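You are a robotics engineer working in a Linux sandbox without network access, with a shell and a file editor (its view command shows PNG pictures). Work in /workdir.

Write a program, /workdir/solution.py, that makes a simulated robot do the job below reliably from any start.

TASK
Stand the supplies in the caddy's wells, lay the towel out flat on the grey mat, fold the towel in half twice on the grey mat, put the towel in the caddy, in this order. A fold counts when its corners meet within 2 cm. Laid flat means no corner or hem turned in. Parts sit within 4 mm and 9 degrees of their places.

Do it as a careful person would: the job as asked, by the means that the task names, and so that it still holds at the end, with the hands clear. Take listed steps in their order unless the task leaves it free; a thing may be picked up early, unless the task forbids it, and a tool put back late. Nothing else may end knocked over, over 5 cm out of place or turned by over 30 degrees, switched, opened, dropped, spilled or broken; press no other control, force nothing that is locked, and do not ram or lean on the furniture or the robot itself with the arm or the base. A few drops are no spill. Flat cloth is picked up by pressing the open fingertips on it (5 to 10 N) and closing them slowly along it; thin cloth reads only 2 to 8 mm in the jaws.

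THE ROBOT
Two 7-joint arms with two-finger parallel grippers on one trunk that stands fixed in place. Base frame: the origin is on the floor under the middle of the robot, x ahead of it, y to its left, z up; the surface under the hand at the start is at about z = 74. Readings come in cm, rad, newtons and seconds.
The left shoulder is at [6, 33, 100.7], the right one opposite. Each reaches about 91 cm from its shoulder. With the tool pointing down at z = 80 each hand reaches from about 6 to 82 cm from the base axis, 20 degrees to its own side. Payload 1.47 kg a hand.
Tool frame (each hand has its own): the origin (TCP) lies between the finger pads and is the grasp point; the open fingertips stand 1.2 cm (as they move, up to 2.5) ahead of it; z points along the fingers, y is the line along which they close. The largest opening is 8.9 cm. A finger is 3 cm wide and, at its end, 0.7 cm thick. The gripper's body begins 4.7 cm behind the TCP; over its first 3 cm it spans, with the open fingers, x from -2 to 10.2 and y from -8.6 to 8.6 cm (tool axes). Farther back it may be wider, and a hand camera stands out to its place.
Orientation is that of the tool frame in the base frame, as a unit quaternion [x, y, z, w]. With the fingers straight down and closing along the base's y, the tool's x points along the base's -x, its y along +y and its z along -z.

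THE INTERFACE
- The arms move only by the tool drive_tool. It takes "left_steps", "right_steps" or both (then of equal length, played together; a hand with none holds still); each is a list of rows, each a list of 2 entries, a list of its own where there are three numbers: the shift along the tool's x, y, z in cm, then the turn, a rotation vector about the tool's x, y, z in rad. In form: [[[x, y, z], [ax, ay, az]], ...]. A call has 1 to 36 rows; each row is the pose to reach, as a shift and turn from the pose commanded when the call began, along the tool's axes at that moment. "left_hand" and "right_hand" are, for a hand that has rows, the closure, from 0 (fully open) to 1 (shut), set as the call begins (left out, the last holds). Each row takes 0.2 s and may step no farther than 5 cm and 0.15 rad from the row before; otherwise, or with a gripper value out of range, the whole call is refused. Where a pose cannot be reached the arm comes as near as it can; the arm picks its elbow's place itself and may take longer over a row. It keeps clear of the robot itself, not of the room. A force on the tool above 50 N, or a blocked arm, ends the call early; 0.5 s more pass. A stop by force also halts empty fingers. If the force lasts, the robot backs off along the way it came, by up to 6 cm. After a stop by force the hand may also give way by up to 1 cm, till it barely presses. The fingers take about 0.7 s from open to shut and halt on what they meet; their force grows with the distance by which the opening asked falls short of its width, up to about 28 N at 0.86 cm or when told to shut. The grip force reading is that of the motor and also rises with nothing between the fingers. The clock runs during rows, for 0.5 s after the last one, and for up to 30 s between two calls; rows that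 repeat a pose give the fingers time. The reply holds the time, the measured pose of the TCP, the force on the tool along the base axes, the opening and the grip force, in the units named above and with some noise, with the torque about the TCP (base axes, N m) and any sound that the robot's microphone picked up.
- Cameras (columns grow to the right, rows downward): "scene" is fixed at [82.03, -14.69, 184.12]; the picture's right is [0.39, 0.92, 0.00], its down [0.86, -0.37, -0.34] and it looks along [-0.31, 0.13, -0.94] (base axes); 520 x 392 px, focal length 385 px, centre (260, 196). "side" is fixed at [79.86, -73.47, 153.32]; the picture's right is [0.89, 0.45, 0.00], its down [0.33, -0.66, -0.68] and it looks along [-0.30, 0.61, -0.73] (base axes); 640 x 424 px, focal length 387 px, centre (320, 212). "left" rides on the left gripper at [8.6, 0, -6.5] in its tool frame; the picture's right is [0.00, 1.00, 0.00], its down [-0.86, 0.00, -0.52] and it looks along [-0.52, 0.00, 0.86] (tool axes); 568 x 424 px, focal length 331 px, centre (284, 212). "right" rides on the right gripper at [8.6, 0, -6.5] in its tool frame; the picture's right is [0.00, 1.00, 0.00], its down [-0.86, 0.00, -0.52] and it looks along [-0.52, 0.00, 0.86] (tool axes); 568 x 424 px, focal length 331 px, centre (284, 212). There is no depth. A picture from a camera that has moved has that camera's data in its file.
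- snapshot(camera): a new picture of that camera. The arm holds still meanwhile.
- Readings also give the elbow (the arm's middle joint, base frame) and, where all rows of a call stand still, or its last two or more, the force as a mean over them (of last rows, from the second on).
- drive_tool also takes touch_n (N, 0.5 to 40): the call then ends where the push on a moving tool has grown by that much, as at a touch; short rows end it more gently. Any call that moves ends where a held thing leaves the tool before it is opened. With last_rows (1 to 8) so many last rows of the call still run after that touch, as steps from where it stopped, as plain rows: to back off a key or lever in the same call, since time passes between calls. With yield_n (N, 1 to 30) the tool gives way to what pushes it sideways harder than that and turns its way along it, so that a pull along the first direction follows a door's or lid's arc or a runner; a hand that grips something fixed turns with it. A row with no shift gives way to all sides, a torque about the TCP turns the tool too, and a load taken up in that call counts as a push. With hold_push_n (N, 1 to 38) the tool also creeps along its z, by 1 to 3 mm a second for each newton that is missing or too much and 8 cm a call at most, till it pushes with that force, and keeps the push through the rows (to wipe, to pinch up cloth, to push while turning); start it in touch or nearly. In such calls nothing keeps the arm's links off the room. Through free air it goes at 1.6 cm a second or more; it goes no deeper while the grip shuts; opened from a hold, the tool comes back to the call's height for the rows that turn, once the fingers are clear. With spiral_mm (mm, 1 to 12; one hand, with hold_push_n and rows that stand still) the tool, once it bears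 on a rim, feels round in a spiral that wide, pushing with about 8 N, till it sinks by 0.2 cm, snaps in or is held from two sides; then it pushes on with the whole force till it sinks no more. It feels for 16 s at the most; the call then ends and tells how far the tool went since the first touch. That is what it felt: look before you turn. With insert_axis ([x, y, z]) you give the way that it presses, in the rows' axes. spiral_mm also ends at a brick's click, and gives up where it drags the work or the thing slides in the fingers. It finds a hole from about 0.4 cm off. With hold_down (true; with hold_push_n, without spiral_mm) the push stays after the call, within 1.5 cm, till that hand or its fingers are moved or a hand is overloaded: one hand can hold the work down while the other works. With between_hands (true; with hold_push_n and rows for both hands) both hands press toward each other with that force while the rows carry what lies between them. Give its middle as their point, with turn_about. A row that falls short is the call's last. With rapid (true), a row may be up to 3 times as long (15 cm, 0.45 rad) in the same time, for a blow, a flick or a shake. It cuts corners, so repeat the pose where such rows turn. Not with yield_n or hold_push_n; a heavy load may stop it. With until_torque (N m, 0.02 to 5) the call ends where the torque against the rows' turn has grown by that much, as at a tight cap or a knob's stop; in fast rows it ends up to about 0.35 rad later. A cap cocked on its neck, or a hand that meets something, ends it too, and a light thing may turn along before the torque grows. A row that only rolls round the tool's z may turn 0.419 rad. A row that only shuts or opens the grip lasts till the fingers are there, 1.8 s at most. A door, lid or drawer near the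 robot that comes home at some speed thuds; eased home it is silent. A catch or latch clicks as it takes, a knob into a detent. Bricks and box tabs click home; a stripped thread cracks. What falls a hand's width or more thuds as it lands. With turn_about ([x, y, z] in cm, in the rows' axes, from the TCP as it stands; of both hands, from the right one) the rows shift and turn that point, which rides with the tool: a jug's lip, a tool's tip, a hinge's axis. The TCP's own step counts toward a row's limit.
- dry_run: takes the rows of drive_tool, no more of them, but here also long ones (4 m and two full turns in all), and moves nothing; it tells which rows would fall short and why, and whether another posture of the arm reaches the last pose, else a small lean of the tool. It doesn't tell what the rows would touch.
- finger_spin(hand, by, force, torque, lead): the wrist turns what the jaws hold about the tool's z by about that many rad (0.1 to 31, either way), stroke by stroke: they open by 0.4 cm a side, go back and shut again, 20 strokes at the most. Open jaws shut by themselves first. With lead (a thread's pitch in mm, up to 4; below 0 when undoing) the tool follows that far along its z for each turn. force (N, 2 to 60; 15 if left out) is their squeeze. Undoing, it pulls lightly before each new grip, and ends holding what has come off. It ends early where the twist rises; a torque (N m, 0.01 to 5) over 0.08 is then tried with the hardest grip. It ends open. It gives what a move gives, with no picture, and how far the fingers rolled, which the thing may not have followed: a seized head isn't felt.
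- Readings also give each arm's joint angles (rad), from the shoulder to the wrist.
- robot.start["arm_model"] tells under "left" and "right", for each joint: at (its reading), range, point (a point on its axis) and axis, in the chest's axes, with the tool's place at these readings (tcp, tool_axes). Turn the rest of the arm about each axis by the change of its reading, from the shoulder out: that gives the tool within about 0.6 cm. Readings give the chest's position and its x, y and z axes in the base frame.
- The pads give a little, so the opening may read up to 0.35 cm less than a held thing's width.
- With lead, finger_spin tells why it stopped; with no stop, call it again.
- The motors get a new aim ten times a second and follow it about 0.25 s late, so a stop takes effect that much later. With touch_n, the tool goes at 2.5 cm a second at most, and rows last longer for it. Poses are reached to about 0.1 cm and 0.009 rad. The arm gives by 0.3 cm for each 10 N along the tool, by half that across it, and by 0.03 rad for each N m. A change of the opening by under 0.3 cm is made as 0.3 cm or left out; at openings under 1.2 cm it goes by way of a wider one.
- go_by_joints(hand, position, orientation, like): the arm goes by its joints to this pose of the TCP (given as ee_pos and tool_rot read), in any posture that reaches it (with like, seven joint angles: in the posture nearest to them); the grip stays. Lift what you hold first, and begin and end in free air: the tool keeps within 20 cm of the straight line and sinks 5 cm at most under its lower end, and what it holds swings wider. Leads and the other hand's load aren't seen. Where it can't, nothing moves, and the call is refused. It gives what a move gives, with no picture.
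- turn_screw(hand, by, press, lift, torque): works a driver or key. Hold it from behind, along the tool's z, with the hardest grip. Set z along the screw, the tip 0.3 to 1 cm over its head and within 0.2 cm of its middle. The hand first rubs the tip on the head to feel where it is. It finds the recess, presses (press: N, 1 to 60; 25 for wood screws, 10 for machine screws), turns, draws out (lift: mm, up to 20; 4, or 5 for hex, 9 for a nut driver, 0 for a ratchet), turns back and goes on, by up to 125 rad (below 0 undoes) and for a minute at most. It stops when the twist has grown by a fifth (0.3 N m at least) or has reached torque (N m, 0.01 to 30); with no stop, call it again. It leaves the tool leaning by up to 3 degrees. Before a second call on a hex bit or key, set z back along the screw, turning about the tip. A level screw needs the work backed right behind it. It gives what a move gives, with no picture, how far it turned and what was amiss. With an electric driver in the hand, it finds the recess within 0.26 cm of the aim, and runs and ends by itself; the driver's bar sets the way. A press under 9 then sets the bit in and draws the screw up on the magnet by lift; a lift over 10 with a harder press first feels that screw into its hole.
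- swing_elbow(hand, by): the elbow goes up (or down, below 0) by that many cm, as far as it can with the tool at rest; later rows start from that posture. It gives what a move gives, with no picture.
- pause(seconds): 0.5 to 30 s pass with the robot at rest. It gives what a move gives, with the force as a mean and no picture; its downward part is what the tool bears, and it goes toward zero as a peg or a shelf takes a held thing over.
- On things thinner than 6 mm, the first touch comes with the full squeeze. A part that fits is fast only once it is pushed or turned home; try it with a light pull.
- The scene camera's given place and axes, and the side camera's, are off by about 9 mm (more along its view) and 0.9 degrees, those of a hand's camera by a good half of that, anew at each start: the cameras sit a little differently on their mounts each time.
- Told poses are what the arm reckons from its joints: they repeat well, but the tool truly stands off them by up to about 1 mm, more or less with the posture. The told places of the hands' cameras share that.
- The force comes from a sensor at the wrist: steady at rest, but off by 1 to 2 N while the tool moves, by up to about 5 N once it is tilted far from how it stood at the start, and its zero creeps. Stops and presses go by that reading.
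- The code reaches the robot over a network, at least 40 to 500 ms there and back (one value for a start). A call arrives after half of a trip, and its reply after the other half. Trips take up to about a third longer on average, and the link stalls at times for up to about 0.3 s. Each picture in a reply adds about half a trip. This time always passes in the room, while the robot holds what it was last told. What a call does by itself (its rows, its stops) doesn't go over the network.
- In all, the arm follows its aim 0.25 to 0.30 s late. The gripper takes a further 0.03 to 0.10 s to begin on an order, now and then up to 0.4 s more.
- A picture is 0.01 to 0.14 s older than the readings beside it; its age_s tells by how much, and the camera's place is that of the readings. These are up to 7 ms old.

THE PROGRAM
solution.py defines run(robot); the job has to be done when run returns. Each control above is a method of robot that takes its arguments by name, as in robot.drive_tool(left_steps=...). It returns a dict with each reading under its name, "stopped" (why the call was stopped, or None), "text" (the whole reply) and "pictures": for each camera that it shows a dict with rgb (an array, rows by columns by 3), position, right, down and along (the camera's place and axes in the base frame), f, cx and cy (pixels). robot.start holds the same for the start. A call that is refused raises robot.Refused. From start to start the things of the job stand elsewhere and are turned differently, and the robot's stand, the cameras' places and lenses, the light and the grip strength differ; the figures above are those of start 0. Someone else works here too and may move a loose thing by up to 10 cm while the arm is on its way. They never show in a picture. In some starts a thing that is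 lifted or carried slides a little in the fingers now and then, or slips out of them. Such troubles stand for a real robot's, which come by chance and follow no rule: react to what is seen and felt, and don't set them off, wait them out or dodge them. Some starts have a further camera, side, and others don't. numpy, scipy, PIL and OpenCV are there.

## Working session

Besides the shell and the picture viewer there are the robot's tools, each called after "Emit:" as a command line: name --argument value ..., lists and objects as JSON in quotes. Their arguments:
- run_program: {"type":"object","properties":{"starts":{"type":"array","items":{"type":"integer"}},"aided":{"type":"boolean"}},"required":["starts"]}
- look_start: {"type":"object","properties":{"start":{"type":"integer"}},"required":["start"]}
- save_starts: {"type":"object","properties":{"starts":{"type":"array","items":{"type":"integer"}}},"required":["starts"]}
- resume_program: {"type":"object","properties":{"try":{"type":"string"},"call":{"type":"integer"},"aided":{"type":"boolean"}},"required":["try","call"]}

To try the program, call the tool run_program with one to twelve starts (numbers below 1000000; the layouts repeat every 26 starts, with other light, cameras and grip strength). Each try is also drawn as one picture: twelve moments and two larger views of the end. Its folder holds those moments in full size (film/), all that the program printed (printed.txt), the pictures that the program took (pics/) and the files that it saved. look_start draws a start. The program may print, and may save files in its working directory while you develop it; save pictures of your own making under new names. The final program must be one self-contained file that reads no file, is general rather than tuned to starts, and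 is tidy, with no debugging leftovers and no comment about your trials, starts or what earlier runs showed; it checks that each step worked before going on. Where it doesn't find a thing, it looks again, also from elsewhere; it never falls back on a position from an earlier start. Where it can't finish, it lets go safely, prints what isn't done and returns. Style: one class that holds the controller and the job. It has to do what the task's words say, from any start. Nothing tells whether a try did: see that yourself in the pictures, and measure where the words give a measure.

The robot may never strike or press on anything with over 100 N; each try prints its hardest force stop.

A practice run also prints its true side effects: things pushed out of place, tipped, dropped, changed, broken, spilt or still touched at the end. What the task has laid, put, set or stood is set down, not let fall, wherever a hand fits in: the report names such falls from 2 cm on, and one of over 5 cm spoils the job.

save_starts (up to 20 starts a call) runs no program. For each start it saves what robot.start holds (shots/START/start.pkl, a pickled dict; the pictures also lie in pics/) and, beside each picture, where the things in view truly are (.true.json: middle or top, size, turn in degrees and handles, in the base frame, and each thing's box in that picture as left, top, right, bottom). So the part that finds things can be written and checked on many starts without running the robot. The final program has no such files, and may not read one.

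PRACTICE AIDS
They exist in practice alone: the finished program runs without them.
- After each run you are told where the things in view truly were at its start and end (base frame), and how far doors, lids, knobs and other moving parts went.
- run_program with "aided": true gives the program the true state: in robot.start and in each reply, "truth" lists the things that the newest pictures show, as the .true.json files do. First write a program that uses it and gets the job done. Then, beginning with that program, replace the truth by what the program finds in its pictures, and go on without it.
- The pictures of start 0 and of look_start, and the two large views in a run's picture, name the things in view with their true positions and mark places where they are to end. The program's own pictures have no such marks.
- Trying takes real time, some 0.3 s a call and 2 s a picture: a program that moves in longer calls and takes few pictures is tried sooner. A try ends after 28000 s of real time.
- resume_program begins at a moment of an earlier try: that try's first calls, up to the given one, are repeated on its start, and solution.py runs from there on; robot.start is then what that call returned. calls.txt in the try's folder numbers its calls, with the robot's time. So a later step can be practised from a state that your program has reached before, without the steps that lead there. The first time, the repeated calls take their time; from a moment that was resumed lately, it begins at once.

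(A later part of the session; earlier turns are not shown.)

```bash
cd /workdir && ls && cat mk.sh && wc -l src/*.py dev/*.py && cat src/a_head.py src/b_move.py
```

```text
__pycache__
dev
mk.sh
pics
runs
sh2.py
shots
show.py
solution.py
src
start0
tools.py
v
cat src/*.py > solution.py; [ -n "$1" ] && cat dev/hooks.py dev/$1.py >> solution.py; python3 -m py_compile solution.py && wc -l solution.py
   147 src/a_head.py
   149 src/b_move.py
   142 src/c_see.py
   309 src/d_supplies.py
   294 src/e_spread.py
    47 src/f_fold.py
    54 dev/base0.py
   141 dev/base1.py
   194 dev/base2.py
   167 dev/base3.py
   194 dev/base4.py
   236 dev/base5.py
    43 dev/cal.py
    12 dev/cal2.py
    32 dev/cal3.py
    30 dev/faces.py
    15 dev/ftip.py
    23 dev/ftip2.py
    65 dev/hooks.py
    21 dev/off.py
    56 dev/run_fold.py
     7 dev/run_list.py
    21 dev/run_spread.py
    10 dev/run_sup.py
    31 dev/stats.py
    48 dev/sup0.py
    15 dev/sup_stats.py
    27 dev/t1.py
    16 dev/t10.py
    17 dev/t2.py
    27 dev/t3.py
    26 dev/t4.py
    12 dev/t5.py
     8 dev/t6.py
    14 dev/t7.py
    12 dev/t8.py
    18 dev/t9.py
  2680 total
"""Stands the supplies in the caddy's wells, then spreads, folds and stows the towel.

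Lengths are in cm, and heights count from the table top. A hand's pose is the vector
[x, y, z, yaw, lean x, lean y] of its shut fingertips; a thing's pose is the place of its
middle and its rotation matrix.
"""
from types import SimpleNamespace as Record

import cv2
import numpy as np
from scipy.spatial.transform import Rotation

TABLE = np.array([0, 0, 74.0])
TIP = 2.45          # the shut fingertips stand this far ahead of the TCP
WIDE = 8.9          # largest opening
HANDS = ("left", "right")
SHOULDER = {"left": np.array([6, 33, 26.7]), "right": np.array([6, -33, 26.7])}
DOWN = np.diag([-1.0, 1.0, -1.0])
UP = np.array([0, 0, 1.0, 0, 0, 0])
SPAN = 63.0         # the wrist stays this near to the shoulder
CARRY = 10.2        # a carried thing clears the tallest supply


def norm(v):
    return np.linalg.norm(v, axis=-1)


def unit(v):
    return v / norm(v)[..., None]


def heading(a):
    return np.stack([np.cos(a), np.sin(a)], -1)


def angle(v):
    return np.arctan2(v[1], v[0])


def across(v):
    return np.array([-v[1], v[0]])


def wrap(a, period=2 * np.pi):
    return (a + period / 2) % period - period / 2


def ramp(x, low, high):
    return np.clip((x - low) / (high - low), 0, 1)


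def turn(vector):
    return Rotation.from_rotvec(vector).as_matrix()


def spin(yaw):
    return turn(np.multiply.outer(yaw, [0, 0, 1.0]))


def attitude(yaw, lean=(0, 0)):
    """The tool's axes for a yaw and a lean, which points where the fingers point."""
    return turn([lean[1], -lean[0], 0]) @ spin(yaw) @ DOWN


def spot(xy, z, yaw, lean=(0, 0)):
    return np.r_[xy[:2], z, yaw, lean]


def box(xs, ys, zs):
    return np.array([[x, y, z] for x in xs for y in ys for z in zs], float)


def barrel(*rings):
    around = heading(np.arange(20) * np.pi / 10)
    return np.array([[*(r * u), z] for r, z in rings for u in around])


def shape(middle, parts, **more):
    """A thing as convex parts (colour, weight, points), about a middle at that height.

    A part with a negative weight lacks the colour; such marks tell the top from the foot.
    """
    parts = [(colour, weight, points - [0, 0, middle]) for colour, weight, points in parts]
    hull = np.vstack([points for _, _, points in parts])
    return Record(parts=parts, hull=hull, middle=middle, radius=norm(hull).max(), **more)


# Hue from and to (degrees), and the saturations between which a pixel begins to count.
COLOURS = {
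    "red": (-30, 15, 0.2, 0.4), "orange": (17, 41, 0.27, 0.47), "yellow": (39, 66, 0.2, 0.36),
    "green": (115, 160, 0.16, 0.28), "blue": (205, 260, 0.24, 0.4),
}

# In the order of placing: the flat ones need room beside their wells, the oiler is tallest.
# well: its place along the caddy; sides: equal ways to stand in it; grip: the fingertips' height.
SUPPLIES = {
    "spares case": shape(2.3, [
        ("red", 1, box((-2.42, 2.42), (-1.08, 1.08), (0, 4.55))),
        *[("red", -0.1, box((-0.35, 0.35), (y,), (3.1, 4.0))) for y in (-1.1, 1.1)],
    ], size=(5.0, 2.2, 4.6), well=0, sides=2, grip=2.2),
    "cell tester": shape(3.2, [
        ("slate", 1, box((-1.93, 1.93), (-0.63, 0.63), (0, 6.3))),
        *[("slate", -0.1, box((-1.45, 1.45), (y,), (4.25, 5.6))) for y in (-0.65, 0.65)],
    ], size=(4.0, 1.3, 6.4), well=10, sides=2, grip=3.0),
    "receiver battery": shape(2.8, [
        ("blue", 1, box((-1.44, 1.44), (-1.44, 1.44), (0.1, 5.55))),
        *[("blue", -0.1, barrel((0.45, 5.6)) + [x, x, 0]) for x in (-0.7, 0.7)],
    ], size=(3.0, 3.0, 5.6), well=-10, sides=4, grip=2.7),
    "grease pot": shape(2.35, [
        ("green", 1, barrel((1.9, 3.85), (1.9, 4.65))),
        ("green", -0.4, barrel((1.85, 0), (1.85, 3.8))),
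    ], size=(3.9, 3.9, 4.7), well=5, sides=12, grip=2.6),
    "shaft oiler": shape(2.8, [
        ("yellow", 0.5, barrel((1.29, 4.5), (1.29, 5.0), (0.7, 5.6))),
        ("yellow", 0.3, barrel((1.25, 0), (1.25, 1.5))),
        ("red", 0.5, barrel((0.64, 5.8), (0.64, 6.7), (0.19, 8.15))),
    ], size=(2.6, 2.6, 8.2), well=-5, sides=12, grip=2.7),
}
CADDY = shape(0, [("orange", 0.7, box((-12.5, 12.5), (-13.75, 6.85), (0, 3))),
                  ("orange", 0.7, box((-12.5, 12.5), (6.85, 13.75), (0, 0.4)))])
CADDY_FLOOR = 0.4
RIM = 1.8                       # the wells' depth
WELLS_Y, BIN_Y = 10.5, -3.4     # the row of wells and the middle of the bin, across the caddy
MAT = shape(0, [("grey", 1, box((-24.5, 24.5), (-22, 22), (0,)))])
FINGERS = shape(0, [("dark", 0.7, np.array(
    [[1.55, 4.75, -1.12], [-1.45, 4.75, -1.12], [-1.45, 5.17, -1.12], [-1.45, 5.17, 0.4],
     [1.55, 4.45, -0.93], [1.55, 4.45, 0.9], [-1.45, 4.45, -0.93]]) * [1, side, 1]) for side in (-1, 1)])

# The ways in which a fit may vary a pose: rows of a shift and a turn.
ON_TABLE = np.eye(6)[[0, 1, 5]]
ANY_WAY = np.eye(6)
RESTS = turn(np.pi / 2 * np.array([[0, 0, 0], [1, 0, 0], [0, 1, 0], [2, 0, 0]]))
COMPASS = heading(np.arange(40) * np.pi / 20 + 0.01).T


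class Job:
    def __init__(self, robot):
        self.robot = robot
        self.now = dict(robot.start)
        self.random = np.random.default_rng(0)
        self.mounts = {}
        self.caddy = self.mat = None
        self.main = self.other = self.side = self.bed = None
        self.drift = np.zeros(2)
        self.places = {}
        self.parked = set()

    # ---------------------------------------------------------------- moving

    def tcp(self, hand):
        return self.now[hand + "_ee_pos"] - TABLE

    def axes(self, hand):
        return Rotation.from_quat(self.now[hand + "_tool_rot"]).as_matrix()

    def opening(self, hand):
        return self.now[hand + "_opening"]

    @staticmethod
    def bearing(hand, xy):
        return angle(xy[:2] - SHOULDER[hand][:2])

    @staticmethod
    def nearer(xy):
        return "left" if xy[1] > 0 else "right"

    def easy(self, hand, xy, yaw, period=2 * np.pi):
        """The equivalent yaw that twists the wrist least."""
        middle = self.bearing(hand, xy) + np.pi
        return middle + wrap(yaw - middle, period)

    def pose(self, hand):
        axes = self.axes(hand)
        lean = heading(angle(axes[:, 2])) * np.arccos(np.clip(-axes[2, 2], -1, 1))
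        yaw = angle((axes.T @ attitude(0, lean))[:, 0])
        twist = self.now[hand + "_joint angles"][6] * (1 if hand == "left" else -1)
        near = self.bearing(hand, self.tcp(hand)) + np.pi + twist
        return np.r_[self.tcp(hand) + TIP * axes[:, 2], near + wrap(yaw - near), lean]

    @staticmethod
    def span(hand, tip, leans):
        """How far the wrist is from the shoulder at these leans, with a margin for leaning."""
        size = np.maximum(norm(leans), 1e-6)[..., None]
        along = np.concatenate([leans * np.sin(size) / size, -np.cos(size)], -1)
        flange = tip - (24.7 + TIP) * along - SHOULDER[hand]
        axial = (flange * along).sum(-1)
        return np.hypot(axial, norm(flange - axial[..., None] * along) - 7.6) + 2 * size[..., 0]

    def reach(self, hand, pose, toward=None):
        """The pose, leaning as much further as the arm needs to get there."""
        toward = heading(self.bearing(hand, pose)) if toward is None else toward
        leans = pose[4:] + np.outer(np.linspace(0, 1.5, 151), toward)
        return np.r_[pose[:4], leans[np.argmin(np.maximum(self.span(hand, pose[:3], leans), SPAN))]]

    def drive(self, steps, opening=None, **options):
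        for hand, rows in steps.items():
            options[hand + "_steps"] = rows
            if opening is not None:
                options[hand + "_hand"] = float(np.clip(1 - opening / WIDE, 0, 1))
        self.now.update(self.robot.drive_tool(**options))
        return not self.now["stopped"]

    def move(self, ways, step=4.5, settle=0, **options):
        """Leads hands through their poses together; tells whether they all got there."""
        start, rows = np.array([self.pose(hand) for hand in ways]), []
        for goal in map(np.array, zip(*ways.values())):
            shares = np.linspace(0, 1, int(norm(goal - start).max() / 2) + 5)[1:]
            line = np.array([start] + [[self.reach(*pair) for pair in zip(ways, start + (goal - start) * share)]
                                       for share in shares])
            change = np.diff(line, axis=0)
            swing = norm(change[..., 3:]) + 0.4 * abs(change[..., 3]) * norm(line[1:, :, 4:]).clip(0, 1)
            effort = np.r_[0, np.cumsum(np.maximum(norm(change[..., :3]) / step, swing / 0.135).max(1) + 1e-6)]
            times = np.linspace(0, effort[-1], int(np.ceil(effort[-1])) + 1)[1:]
            columns = [np.interp(times, effort, column) for column in line.reshape(len(line), -1).T]
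            rows += list(np.stack(columns, 1).reshape(len(times), -1, 6))
            start = line[-1]
        rows += rows[-1:] * settle
        for first in range(0, len(rows), 36):
            part, steps = np.array(rows[first:first + 36]), {}
            for hand, poses in zip(ways, part.swapaxes(0, 1)):
                tcp, back = self.tcp(hand), self.axes(hand).T
                turns = [attitude(pose[3], pose[4:]) for pose in poses]
                steps[hand] = [[(back @ (pose[:3] - TIP * axes[:, 2] - tcp)).tolist(),
                                Rotation.from_matrix(back @ axes).as_rotvec().tolist()]
                               for pose, axes in zip(poses, turns)]
            finished = self.drive(steps, **options)
            miss = np.array([self.pose(hand) for hand in ways]) - part[-1]
            if not finished or norm(miss[:, :3]).max() > 1.5 or abs(wrap(miss[:, 3:])).max() > 0.15:
                return False
        return True

    def go(self, hand, *poses, **options):
        return self.move({hand: poses}, **options)

    def hold(self, hands, rows, opening=None, **options):
        return self.drive({hand: [[[0, 0, 0], [0, 0, 0]]] * rows for hand in hands}, opening, **options)

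    def rise(self, hand, height, **options):
        pose = self.pose(hand)
        return pose[2] > height - 0.5 or self.go(hand, pose + UP * (height - pose[2]), **options)

    def go_by_joints(self, hand, pose):
        """Takes the hand through free air to a pose, with the arm in its natural posture."""
        side, bearing = (1 if hand == "left" else -1), self.bearing(hand, pose)
        axes = attitude(pose[3], pose[4:])
        like = [-side * bearing, -0.3, 0, 2.0, 0, 1.2, side * (pose[3] - bearing - np.pi)]
        try:
            self.now.update(self.robot.go_by_joints(
                hand=hand, position=(pose[:3] - TIP * axes[:, 2] + TABLE).tolist(),
                orientation=Rotation.from_matrix(axes).as_quat().tolist(), like=[float(q) for q in like]))
        except self.robot.Refused:
            return False
        return norm(self.pose(hand)[:3] - pose[:3]) < 1.5

    def park(self, hand):
        """Takes a hand out of the way; the right one keeps off the wall at the table's end."""
        if hand not in self.parked:
            y = -38 if self.caddy is None else np.clip(self.caddy.place[1] - 83, -57, -38)
            xy = np.array([25, 57 if hand == "left" else y])
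            pose = spot(xy, 36, self.bearing(hand, xy) + np.pi)
            self.rise(hand, 30)
            if not self.go_by_joints(hand, pose):
                self.go(hand, pose)
            self.parked.add(hand)

    def use(self, hand):
        """Gives the table to this hand alone."""
        self.park("left" if hand == "right" else "right")
        self.parked.discard(hand)

    def travel(self, hand, pose, height=12.0, **options):
        """Goes up, over and down to a pose."""
        here = self.pose(hand)
        over = pose + UP * max(height - pose[2], 0)
        way = [here + UP * (over[2] - here[2])] if here[2] < over[2] else []
        if self.go(hand, *way, over, pose, settle=2, **options):
            return True
        if self.now["stopped"]:
            return False
        self.rise(hand, 22)
        return (self.go_by_joints(hand, self.reach(hand, pose + UP * max(22 - pose[2], 0)))
                and self.go(hand, pose, settle=2, **options))

    def look(self, hand, xy, distance, twist=0.0, lean=0.0):
        """A picture of a place on the table from that far, the hand being open and empty."""
        bearing = self.bearing(hand, xy)
        for size in np.arange(lean, 1.3, 0.05):
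            axes = attitude(bearing + np.pi + twist, heading(bearing) * size)
            tip = np.r_[xy[:2], 0] - axes @ (distance * np.array([-0.41, 0, 0.91]) + [8.6, 0, -6.5 - TIP])
            tip[2] = max(tip[2], 0.5 * distance)
            if self.span(hand, tip, heading(bearing) * size) < SPAN:
                break
        self.parked.discard(hand)
        self.travel(hand, np.r_[tip, bearing + np.pi + twist, heading(bearing) * size], opening=WIDE)
        return self.picture(hand)
```

```bash
cd /workdir && cat src/c_see.py src/d_supplies.py
```

```text
    # ---------------------------------------------------------------- seeing

    def develop(self, shot, position, axes):
        """A picture, balanced on its bright neutral pixels, with its camera's pose."""
        rgb = cv2.GaussianBlur(shot["rgb"].astype(np.float32) / 255, (0, 0), 0.8)
        some = rgb[::4, ::4].reshape(-1, 3)
        some = some[np.ptp(some, axis=1) <= np.maximum(0.25 * some.max(1), 0.02)]
        white = np.median(some[some.sum(1) >= np.percentile(some.sum(1), 60)], 0)
        lens = np.array([[shot["f"], 0, shot["cx"]], [0, shot["f"], shot["cy"]], [0, 0, 1]])
        return Record(rgb=rgb / white, position=position, lens=lens @ axes.T, likeness={},
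                      hidden=np.zeros(rgb.shape[:2], bool))

    def picture(self, camera):
        shot = self.robot.snapshot(camera=camera)["pictures"][camera]
        if camera not in HANDS:
            axes = np.column_stack([shot["right"], shot["down"], shot["along"]])
            return self.develop(shot, shot["position"] - TABLE, axes)
        return self.hand_picture(camera, shot, self.tcp(camera), self.axes(camera), self.opening(camera))

    def hand_picture(self, hand, shot, tcp, axes, opening):
        offset, camera = self.mounts[hand]
        pic = self.develop(shot, tcp + axes @ offset, axes @ camera)
        tips = box((-1.5, 1.5), (-0.48 * opening, 0.48 * opening), (TIP - 1.25 * (opening / WIDE) ** 2,))
        tips = self.pixels(pic, tcp + tips @ axes.T - pic.position)
        top, left, right = int(tips[2:, 1].min()), int(tips[0, 0]), int(tips[1, 0])
        pic.hidden[top:, :left] = pic.hidden[top:, right:] = True
        return pic

    @staticmethod
    def pixels(pic, rays):
        uvw = rays @ pic.lens.T
        return (uvw[..., :2] / np.maximum(uvw[..., 2:], 1e-3)).astype(np.float32)

    @staticmethod
    def ground(pic, uv, z):
        """Where the rays of these pixels meet the height z."""
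        rays = np.c_[uv, np.ones(len(uv))] @ np.linalg.inv(pic.lens).T
        return (pic.position + rays * ((pic.position[2] - z) / np.maximum(-rays[:, 2], 1e-3))[:, None])[:, :2]

    @staticmethod
    def likeness(pic, colour):
        """How much each pixel has that colour, from 0 to 1; not a number behind the fingers."""
        if colour not in pic.likeness:
            hue, saturation, value = cv2.split(cv2.cvtColor(pic.rgb.astype(np.float32), cv2.COLOR_RGB2HSV))
            if colour == "dark":
                like = ramp(value, 0.72, 0.25) * ramp(saturation * value, 0.2, 0.12)
            elif colour == "slate":
                coolness = (pic.rgb[..., 2] - pic.rgb[..., 0]) / (value + 0.05)
                like = ramp(value, 0.75, 0.4) * ramp(saturation * value, 0.2, 0.12) * ramp(coolness, -0.2, 0)
            elif colour == "grey":
                like = ramp(pic.rgb[..., 0], 1.05, 0.6) * ramp(saturation, 0.3, 0.2)
            else:
                first, last, pale, full = COLOURS[colour]
                off = abs(wrap(hue - (first + last) / 2, 360)) - (last - first) / 2
                like = ramp(off, 3, -3) * ramp(saturation, pale, full)
            pic.likeness[colour] = np.where(pic.hidden, np.nan, like).astype(np.float32)
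        return pic.likeness[colour]

    def match(self, thing, pics, places, turns, margin, strict=False):
        """Scores poses by the step in colour across the outlines that they would have.

        Strictly scored, the corner of some larger thing of that colour counts for nothing.
        """
        steps = (np.arange(3 + int(thing.radius)) + 0.5)[:, None] / (3 + int(thing.radius))
        score, views = 0, 0
        for pic in pics:
            for colour, weight, points in thing.parts:
                rays = places[:, None] + points @ turns.swapaxes(1, 2) - pic.position
                depth = np.maximum(-rays[..., 2:], 0.1)
                plan = rays[..., :2] / depth
                ring = np.take_along_axis(plan, (plan @ COMPASS).argmax(1)[..., None], 1)
                sides = np.roll(ring, -1, 1) - ring
                length = norm(sides)
                pose, k = np.nonzero(length)
                out = sides[pose, k, ::-1] * [1, -1] / length[pose, k, None]
                out *= np.maximum(margin / depth.mean(1), 0.004)[pose]
                on = ring[pose, k, None] + sides[pose, k, None] * steps
                inner, outer = (self.sample(pic, colour, on + s * out[:, None]) for s in (-1, 1))
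                share = length[pose, k] / length.sum(1)[pose]
                step = inner - outer * (2 if strict and weight > 0 and thing.radius < 10 else 1)
                score += weight * np.bincount(pose, share * np.nan_to_num(step).mean(1), len(places))
                views += np.bincount(pose, share * np.isfinite(step).mean(1), len(places)) / len(thing.parts)
        return score / (np.maximum(views, (1 + len(pics)) / 2) if strict else len(pics))

    def sample(self, pic, colour, plan):
        uv = self.pixels(pic, np.insert(plan, 2, -1, -1))
        flat = np.resize(uv, (uv.size // 2000 + 1, 1000, 2))
        values = cv2.remap(self.likeness(pic, colour), flat, None, cv2.INTER_LINEAR, borderValue=np.nan)
        return values.ravel()[:uv.size // 2].reshape(uv.shape[:-1])

    def fit(self, thing, pics, places, turns, spread, free=ON_TABLE, anchor=0.0):
        """The best pose near the given ones, by random trials that narrow step by step.

        An anchor keeps the first pose in whatever respect the pictures tell nothing.
        """
        places, turns = np.reshape(places, (-1, 3)), np.reshape(turns, (-1, 3, 3))
        first, facing = places[0], turns[0, :, 0]
        best = np.argsort(-self.match(thing, pics, places, turns, spread, True))[:64]
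        places, turns = places[best], turns[best]
        for size in np.geomspace(spread, 0.015, 6 * len(free)):
            count = len(places)
            change = self.random.normal(0, size, (count, max(16, 80 * len(free) // count), len(free))) @ free
            change[:, 0] = 0
            tries = change.shape[1]
            change = change.reshape(-1, 6)
            places = places.repeat(tries, 0) + change[:, :3]
            turns = turn(change[:, 3:] / thing.radius) @ turns.repeat(tries, 0)
            strayed = abs(places - first).sum(1) + 0.5 * thing.radius * norm(turns[..., 0] - facing)
            score = (self.match(thing, pics, places, turns, max(size, 0.12)) - anchor * strayed).reshape(count, tries)
            best = (np.arange(count) * tries + score.argmax(1))[np.argsort(-score.max(1))[:(count + 1) // 2]]
            places, turns = places[best], turns[best]
        score = self.match(thing, pics, places[:1], turns[:1], 0.35, True)[0]
        return Record(place=places[0], turn=turns[0], score=score)

    def locate(self, thing, pics, near, radius, rest=np.eye(3), floor=lambda xy: 0):
        """Fits a thing, resting that way, to the patches of its colour within a circle."""
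        colour, _, points = thing.parts[0]
        heights = (points - (thing.hull @ rest[2]).min() * rest[2]) @ rest[2]
        found = [near[:2]]
        for pic in pics:
            uv = np.argwhere(self.likeness(pic, colour) > 0.4)[:, ::-1]
            xy = self.ground(pic, uv, self.random.uniform(heights.min(), heights.max(), len(uv)))
            found.append(xy[norm(xy - near[:2]) < radius])
        xy = self.random.choice(np.vstack(found), 3000)
        turns = spin(self.random.uniform(0, 2 * np.pi, len(xy))) @ rest
        xy = xy - (turns @ points.mean(0))[:, :2]
        places = np.c_[xy, np.zeros(len(xy)) + floor(xy) - (thing.hull @ rest[2]).min()]
        return self.fit(thing, pics, places, turns, 0.2 * thing.radius)

    def set_mount(self, hand, shots):
        """Corrects the place of a hand's camera by where its open fingertips show."""
        shot, axes = self.robot.start["pictures"][hand], self.robot.start[hand + "_tool_rot"]
        axes = Rotation.from_quat(axes).as_matrix().T
        offset = axes @ (shot["position"] - np.array(self.robot.start[hand + "_ee_pos"]))
        camera = axes @ np.column_stack([shot["right"], shot["down"], shot["along"]])
        pics = [self.develop(shot, DOWN @ offset, DOWN @ camera) for shot in shots]
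        free = np.vstack([np.eye(6)[:3], np.r_[0, 0, 0, 0.2 * unit(DOWN @ offset)]])
        found = self.fit(FINGERS, pics, self.random.normal(0, 0.5, (500, 3)), [np.eye(3)] * 500, 0.4, free)
        back = DOWN @ found.turn.T
        self.mounts[hand] = back @ (DOWN @ offset - found.place), back @ DOWN @ camera
        return found.score

    # ---------------------------------------------------------------- getting to know the table

    def prepare(self):
        for hand in HANDS:
            self.park(hand)
            shots = [self.robot.start["pictures"][hand]]
            for twist in (0, 1.3, -2.6):
                self.go(hand, self.pose(hand) + [0, 0, 0, twist, 0, 0], opening=WIDE)
                shots.append(self.robot.snapshot(camera=hand)["pictures"][hand])
            self.set_mount(hand, shots)
            self.go(hand, self.pose(hand) + [0, 0, 0, 1.3, 0, 0])

    def search(self, thing, enough):
        """Finds the caddy or the mat: from the scene camera, else along the table; then from near."""
        for y in (None, 15, -15, 45, -45):
            xy = np.array([48, y or 0])
            if y is not None:
                self.use(self.nearer(xy))
            pic = self.picture("scene") if y is None else self.look(self.nearer(xy), xy, 55, lean=0.3)
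            guess = self.locate(thing, [pic], xy, 90)
            if guess.score > enough / 2 and 25 < guess.place[0] < 75:
                hand = self.nearer(guess.place)
                self.use(hand)
                pics = [self.look(hand, guess.place, 22 + thing.radius, twist) for twist in (-1.3, 1.3)]
                found = max((self.fit(thing, pics, guess.place, spin(k * np.pi / 2) @ guess.turn, 2.0)
                             for k in range(4)), key=lambda found: found.score)
                if found.score > enough:
                    return found
        return None

    def find_caddy(self):
        self.caddy = self.search(CADDY, 0.36)
        if self.caddy is None:
            raise RuntimeError("the caddy was not found")
        self.parked.discard("right")

    def in_caddy(self, x, y, z=0.0):
        return self.caddy.place + self.caddy.turn @ [x, y, z]

    def floor(self, xy):
        inside = abs((xy - self.caddy.place[:2]) @ self.caddy.turn[:2, :2]) < [12.5, 13.75]
        return CADDY_FLOOR * inside.all(-1)

    # ---------------------------------------------------------------- the supplies

    def well(self, name):
        thing = SUPPLIES[name]
        return Record(place=self.in_caddy(thing.well, WELLS_Y, CADDY_FLOOR + thing.middle),
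                      turn=self.caddy.turn @ spin(np.pi / 2))

    def is_seated(self, name, found):
        return norm(found.place - self.well(name).place) < 0.6 and found.turn[2, 2] > 0.97

    def is_in_bin(self, found):
        return norm(found.place[:2] - self.in_caddy(0, BIN_Y)[:2]) < 5

    def list_supplies(self):
        """Looks over the table beside and beyond the wells for supplies that stand there."""
        pics = []
        for x, y, twist in ((-4, 18, 0.4), (14, 20, -0.5), (28, 12, 0.4)):
            xy = self.in_caddy(x, y)
            self.use(self.nearer(xy))
            pics.append(self.look(self.nearer(xy), xy, 44, twist, 0.15))
        for name, thing in SUPPLIES.items():
            found = self.locate(thing, pics, self.in_caddy(14, 12), 35, floor=self.floor)
            if found.score > 0.15:
                self.places[name] = found

    def rest_fit(self, thing, pics, near, radius):
        """The best fit among all the ways in which a thing can rest on the table."""
        return max((self.locate(thing, pics, near, radius, rest, self.floor) for rest in RESTS),
                   key=lambda found: found.score)

    def examine(self, name, xy):
        """Looks at a supply from three sides to tell how it stands or lies."""
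        thing, hand = SUPPLIES[name], self.nearer(xy)
        self.use(hand)
        distance = 26 if self.floor(xy[:2]) else 40
        pics = [self.look(hand, xy, distance, twist) for twist in (-2.0, 0, 2.0)]
        if norm(xy[:2] - self.caddy.place[:2]) < 15:
            self.follow_caddy(pics)
        found = self.rest_fit(thing, pics, xy, 6)
        middle = thing.parts[0][2].mean(0)
        turns = Rotation.random(4000, self.random).as_matrix()
        places = found.place + found.turn @ middle - turns @ middle + self.random.normal([0, 0, 0.7], 0.9, (4000, 3))
        propped = self.fit(thing, pics, places, turns, 0.7, ANY_WAY)
        free = ANY_WAY if propped.score > found.score + 0.12 else ON_TABLE
        found = propped if free is ANY_WAY else found
        if abs(found.turn[2, 2]) < 0.9 or free is ANY_WAY:
            other = found.turn @ turn([np.pi, 0, 0])
            flipped = self.fit(thing, pics, found.place + (found.turn - other) @ middle, other, 0.3, free)
            found = max(found, flipped, key=lambda found: found.score)
        return found

    def hunt(self, name):
        """Finds a supply that is not where it was last seen, wherever and however it lies."""
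        last = self.places.pop(name, self.well(name)).place
        spots = sorted((self.in_caddy(x, y) for x in (0, 25, 42) for y in (-32, -5, 22)), key=lambda xy: norm(xy - last))
        doubts = []
        for xy in [last, *spots]:
            self.use(self.nearer(xy))
            guess = self.rest_fit(SUPPLIES[name], [self.look(self.nearer(xy), xy, 46, lean=0.3)], xy, 30)
            if guess.score > 0.3 and all(norm(guess.place - seen.place) > 4 for seen in doubts):
                doubts.append(self.examine(name, guess.place))
                if doubts[-1].score > 0.6:
                    break
        found = max(doubts, key=lambda found: found.score, default=None)
        if found is None or found.score < 0.35:
            raise RuntimeError(f"the {name} was not found")
        self.places[name] = found

    def clutter(self, name):
        """Points on the caddy and on the other supplies, which the hand has to miss."""
        xs, ys = np.arange(-12.5, 13), np.linspace(-13.75, 6.85, 21)
        points = np.vstack([box(xs, ys[[0, -1]], (3,)), box(xs[[0, -1]], ys, (3,)), box(xs, (8.5, 12), (2,))])
        points = [self.caddy.place + points @ self.caddy.turn.T]
        for other, found in self.places.items():
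            if other != name:
                hull = SUPPLIES[other].hull
                hull = np.vstack([hull, (hull[:, None] + hull).reshape(-1, 3)[::1 + len(hull) // 4] / 2])
                points.append(found.place + hull @ found.turn.T)
        return np.vstack(points)

    def strain(self, hand, pose, opening, clutter):
        """How awkward a pose is: near clutter or the table, leaning, twisted or hard to reach."""
        axes = attitude(pose[3], pose[4:])
        x, y, z = ((clutter - pose[:3]) @ axes).T
        y = abs(y) - opening / 2
        fingers = np.max([abs(x) - 1.6, -y, 0.9 * (y - 0.8 + 0.48 * z), z], 0)
        body = np.max([-3.5 - x, x - 10.5, y - 4.5, z + 7], 0)
        camera = pose[:3] + axes @ [10.2, 0, -7.2]
        gap = min(np.minimum(fingers, body).min(), camera[2] - 1.5)
        outward = ((camera - self.caddy.place) @ self.caddy.turn[:, :2] - [45, 28]).max()
        twist = abs(pose[3] - self.bearing(hand, pose) - np.pi)
        span, lean = self.span(hand, pose[:3], pose[4:]), norm(pose[4:])
        return (3 * max(0.7 - gap, 0) + 0.15 * max(outward, 0) + lean + 20 * max(lean - 1.1, 0)
                + 0.15 * twist + 5 * max(twist - 2.3, 0) + max(span - SPAN, 0) + 0.3 * max(24 - span, 0))

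    def grips(self, name, found):
        """Ways to take a supply: the closing line's yaw, the width, and the tilt seen along it."""
        thing, axis = SUPPLIES[name], found.turn[:, 2]
        if thing.sides > 4 and abs(axis[2]) < 0.985:
            lines = [(angle(axis), thing.size[0])]
        elif thing.sides > 4:
            lines = [(k * np.pi / 6, thing.size[0]) for k in range(6)]
        else:
            level = abs(found.turn[2, :2]).min() + 0.15
            lines = [(angle(found.turn[:, k]) + np.pi / 2, thing.size[k]) for k in (0, 1) if abs(found.turn[2, k]) < level]
        return [(yaw + half, width, np.arctan2(axis[:2] @ heading(yaw + half), axis[2]))
                for yaw, width in lines for half in (0, np.pi)]

    def goals(self, name, found, yaw, tilt):
        """Where a supply so gripped may go next: (price, place, the hand's yaw, its new tilt).

        One that stands goes to its well. One that has fallen is laid in the bin, where a
        leaning hand has room to take it and stand it up.
        """
        thing, square = SUPPLIES[name], angle(self.caddy.turn[:, 0]) + np.pi / 2
        if found.turn[2, 2] > 0.985:
            first = square + (yaw - angle(found.turn[:, 0]) if thing.sides <= 4 else 0)
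            return [(0, None, first + k * 2 * np.pi / thing.sides, 0) for k in range(thing.sides)]
        side = np.sign(tilt)
        return [*[(0, self.in_caddy(0, BIN_Y - 2), square + k * np.pi / 6, 0) for k in range(12)],
                (4, self.in_caddy(0, BIN_Y), square + (np.pi if side > 0 else 0), side * np.pi / 2),
                (8, self.in_caddy(0, BIN_Y), square, side * np.pi)]

    def plan(self, name, found):
        """The easiest pair of a grip on a supply and a place to put it."""
        thing, clutter, plans = SUPPLIES[name], self.clutter(name), []
        stands = found.turn[2, 2] > 0.985
        foot = found.place[2] + (thing.hull @ found.turn[2]).min()
        for hand in HANDS:
            for yaw, width, tilt in self.grips(name, found):
                yaw = self.easy(hand, found.place, yaw)
                ahead = -heading(yaw)
                outward = ahead * np.sign(ahead @ heading(self.bearing(hand, found.place)))
                for lean in (0, 1.05) if self.is_in_bin(found) and not stands else (0,):
                    grip = self.reach(hand, spot(found.place, foot + 3.5, yaw, ahead * lean), outward)
                    axes = attitude(yaw, grip[4:])
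                    grip[:3] = found.place + axes[:, 2] * 0.6
                    grip[2] = max(grip[2], foot + (thing.grip if stands else 0.3) + 1.5 * abs(axes[2, 0]))
                    cost = (self.strain(hand, grip, width + 2, clutter) + 0.7 * (hand in self.parked)
                            + 0.8 * (width > thing.size[1]))
                    for price, xy, new_yaw, new_tilt in self.goals(name, found, yaw, tilt):
                        plan = Record(hand=hand, grip=grip, width=width, xy=xy, lean=grip[4:] @ ahead - tilt + new_tilt,
                                      yaw=new_yaw - angle(self.caddy.turn[:, 0]),
                                      place=axes.T @ (found.place - grip[:3]), turn=axes.T @ found.turn)
                        plan.cost = cost + price + self.strain(hand, self.put_pose(name, plan), width + 1, clutter)
                        plans.append(plan)
        return min(plans, key=lambda plan: plan.cost)

    def put_pose(self, name, plan):
        """The hand's pose at which the thing it holds rests at its goal."""
        xy = self.well(name).place if plan.xy is None else plan.xy
        yaw = self.easy(plan.hand, xy, plan.yaw + angle(self.caddy.turn[:, 0]))
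        lean = -heading(yaw) * plan.lean
        axes = attitude(yaw, lean)
        z = CADDY_FLOOR - (SUPPLIES[name].hull @ (axes @ plan.turn)[2]).min()
        return np.r_[np.r_[xy[:2], z] - axes @ plan.place, yaw, lean]

    def pick(self, name):
        """Takes a supply where it was last seen; gives the plan it was taken by, or None."""
        thing, found = SUPPLIES[name], self.places[name]
        plan = self.plan(name, found)
        hand, top = plan.hand, found.place[2] + (thing.hull @ found.turn[2]).max()
        self.use(hand)
        twist = plan.grip[3] - self.bearing(hand, plan.grip) - np.pi
        pics = [self.look(hand, found.place, 25, twist - np.copysign(0.9, twist))]
        seen = self.fit(thing, pics, found.place, found.turn, 0.8)
        if seen.score < 0.3:
            return None
        plan = self.plan(name, seen)
        if plan.hand != hand:
            hand = plan.hand
            self.use(hand)
        hover = plan.grip + UP * (top + 1.3 + 1.5 * np.sin(norm(plan.grip[4:])) - plan.grip[2])
        if not self.travel(hand, hover, opening=plan.width + 2):
            return None
        pics.append(self.picture(hand))
        found = self.places[name] = self.fit(thing, pics, seen.place, seen.turn, 0.3)
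        if self.match(thing, pics[1:], found.place[None], found.turn[None], 0.3)[0] < 0.25:
            return None
        twist = wrap(angle((found.turn @ seen.turn.T)[:, 0])) if thing.sides <= 4 or found.turn[2, 2] < 0.985 else 0
        grip = spot(plan.grip[:2] + (found.place - seen.place)[:2], plan.grip[2], plan.grip[3] + twist,
                    spin(twist)[:2, :2] @ plan.grip[4:])
        self.go(hand, grip + UP * (hover[2] - grip[2]), grip, step=1.0, settle=1, touch_n=4)
        short = self.pose(hand)[2] - grip[2]
        if short > 1:
            return None
        plan.place -= self.axes(hand)[2] * short
        self.hold([hand], 2, plan.width - 0.3)
        self.hold([hand], 2, 0)
        return plan if self.holds(plan) else None

    def holds(self, plan):
        return abs(self.opening(plan.hand) - plan.width) < 0.45

    def follow_caddy(self, pics):
        """Keeps track of the caddy, which slides at a light push."""
        found = self.fit(CADDY, pics, self.caddy.place, self.caddy.turn, 0.5, anchor=0.03)
        anew = self.locate(CADDY, pics, self.caddy.place, 25) if found.score < 0.2 else found
        self.caddy = anew if anew.score > found.score + 0.15 else found

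    def bring(self, name, plan, height, pics):
        """Brings the held supply that high over its goal, and looks where the caddy is."""
        hand, put = plan.hand, self.put_pose(name, plan)
        there = self.travel(hand, put + UP * height, put[2] + height, step=3.5)
        self.places[name].place[:2] = self.pose(hand)[:2]
        if not there or not self.holds(plan):
            return False
        pics.append(self.picture(hand))
        self.follow_caddy(pics)
        return True

    def put(self, name, plan):
        """Sets the held supply down at its goal; tells whether it came to rest there."""
        hand, pics = plan.hand, []
        if not all(self.bring(name, plan, height, pics) for height in (CARRY, 4.5)):
            return False
        put, down = self.put_pose(name, plan), (-self.axes(hand)[2]).tolist()
        self.go(hand, *[put + UP * 3.5] * 3, put - UP * 0.7, step=0.35, touch_n=2.5)
        touch = self.pose(hand)[2]
        if plan.xy is None and touch > put[2] + 0.3:
            feel = dict(spiral_mm=4) if touch > put[2] + RIM - 0.4 else {}
            self.hold([hand], 3, hold_push_n=6, insert_axis=down, **feel)
            if self.pose(hand)[2] > max(put[2] + RIM, touch - 0.8) - 0.4:
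                plan.xy = self.in_caddy(0, BIN_Y)
                return self.put(name, plan)
        self.hold([hand], 2, plan.width + 1)
        self.go(hand, self.pose(hand) + UP * 3, self.pose(hand) + UP * 8, step=2.5)
        return True

    def looks_seated(self, name, hand):
        self.rise(hand, 18, opening=WIDE, settle=2)
        pic = self.picture(hand)
        self.follow_caddy([pic])
        well = self.well(name)
        found = self.fit(SUPPLIES[name], [pic], well.place, well.turn, 0.2, np.eye(6)[:2])
        return found.score > 0.45 and self.is_seated(name, found)

    def stand_supply(self, name):
        for _ in range(14):
            if name not in self.places:
                self.hunt(name)
            if self.is_seated(name, self.places[name]):
                return
            plan = self.pick(name)
            if plan and self.put(name, plan) and plan.xy is None and self.looks_seated(name, plan.hand):
                self.places[name] = self.well(name)
                return
            self.let_go()
            self.hunt(name)
        raise RuntimeError(f"the {name} does not stand in its well")

    def stand_supplies(self):
        self.find_caddy()
        self.list_supplies()
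        for name in SUPPLIES:
            self.stand_supply(name)

    def let_go(self):
        """Sets down what a hand may still hold, opens it and lifts it clear."""
        for hand in HANDS:
            if hand not in self.parked:
                if self.now[hand + "_grip_force"] > 5 and self.opening(hand) > 0.14:
                    self.go(hand, self.pose(hand) * (1 - UP) + UP, step=1.0, touch_n=3)
                self.hold([hand], 2, min(self.opening(hand) + 2, WIDE))
                self.rise(hand, 14, step=3)
```

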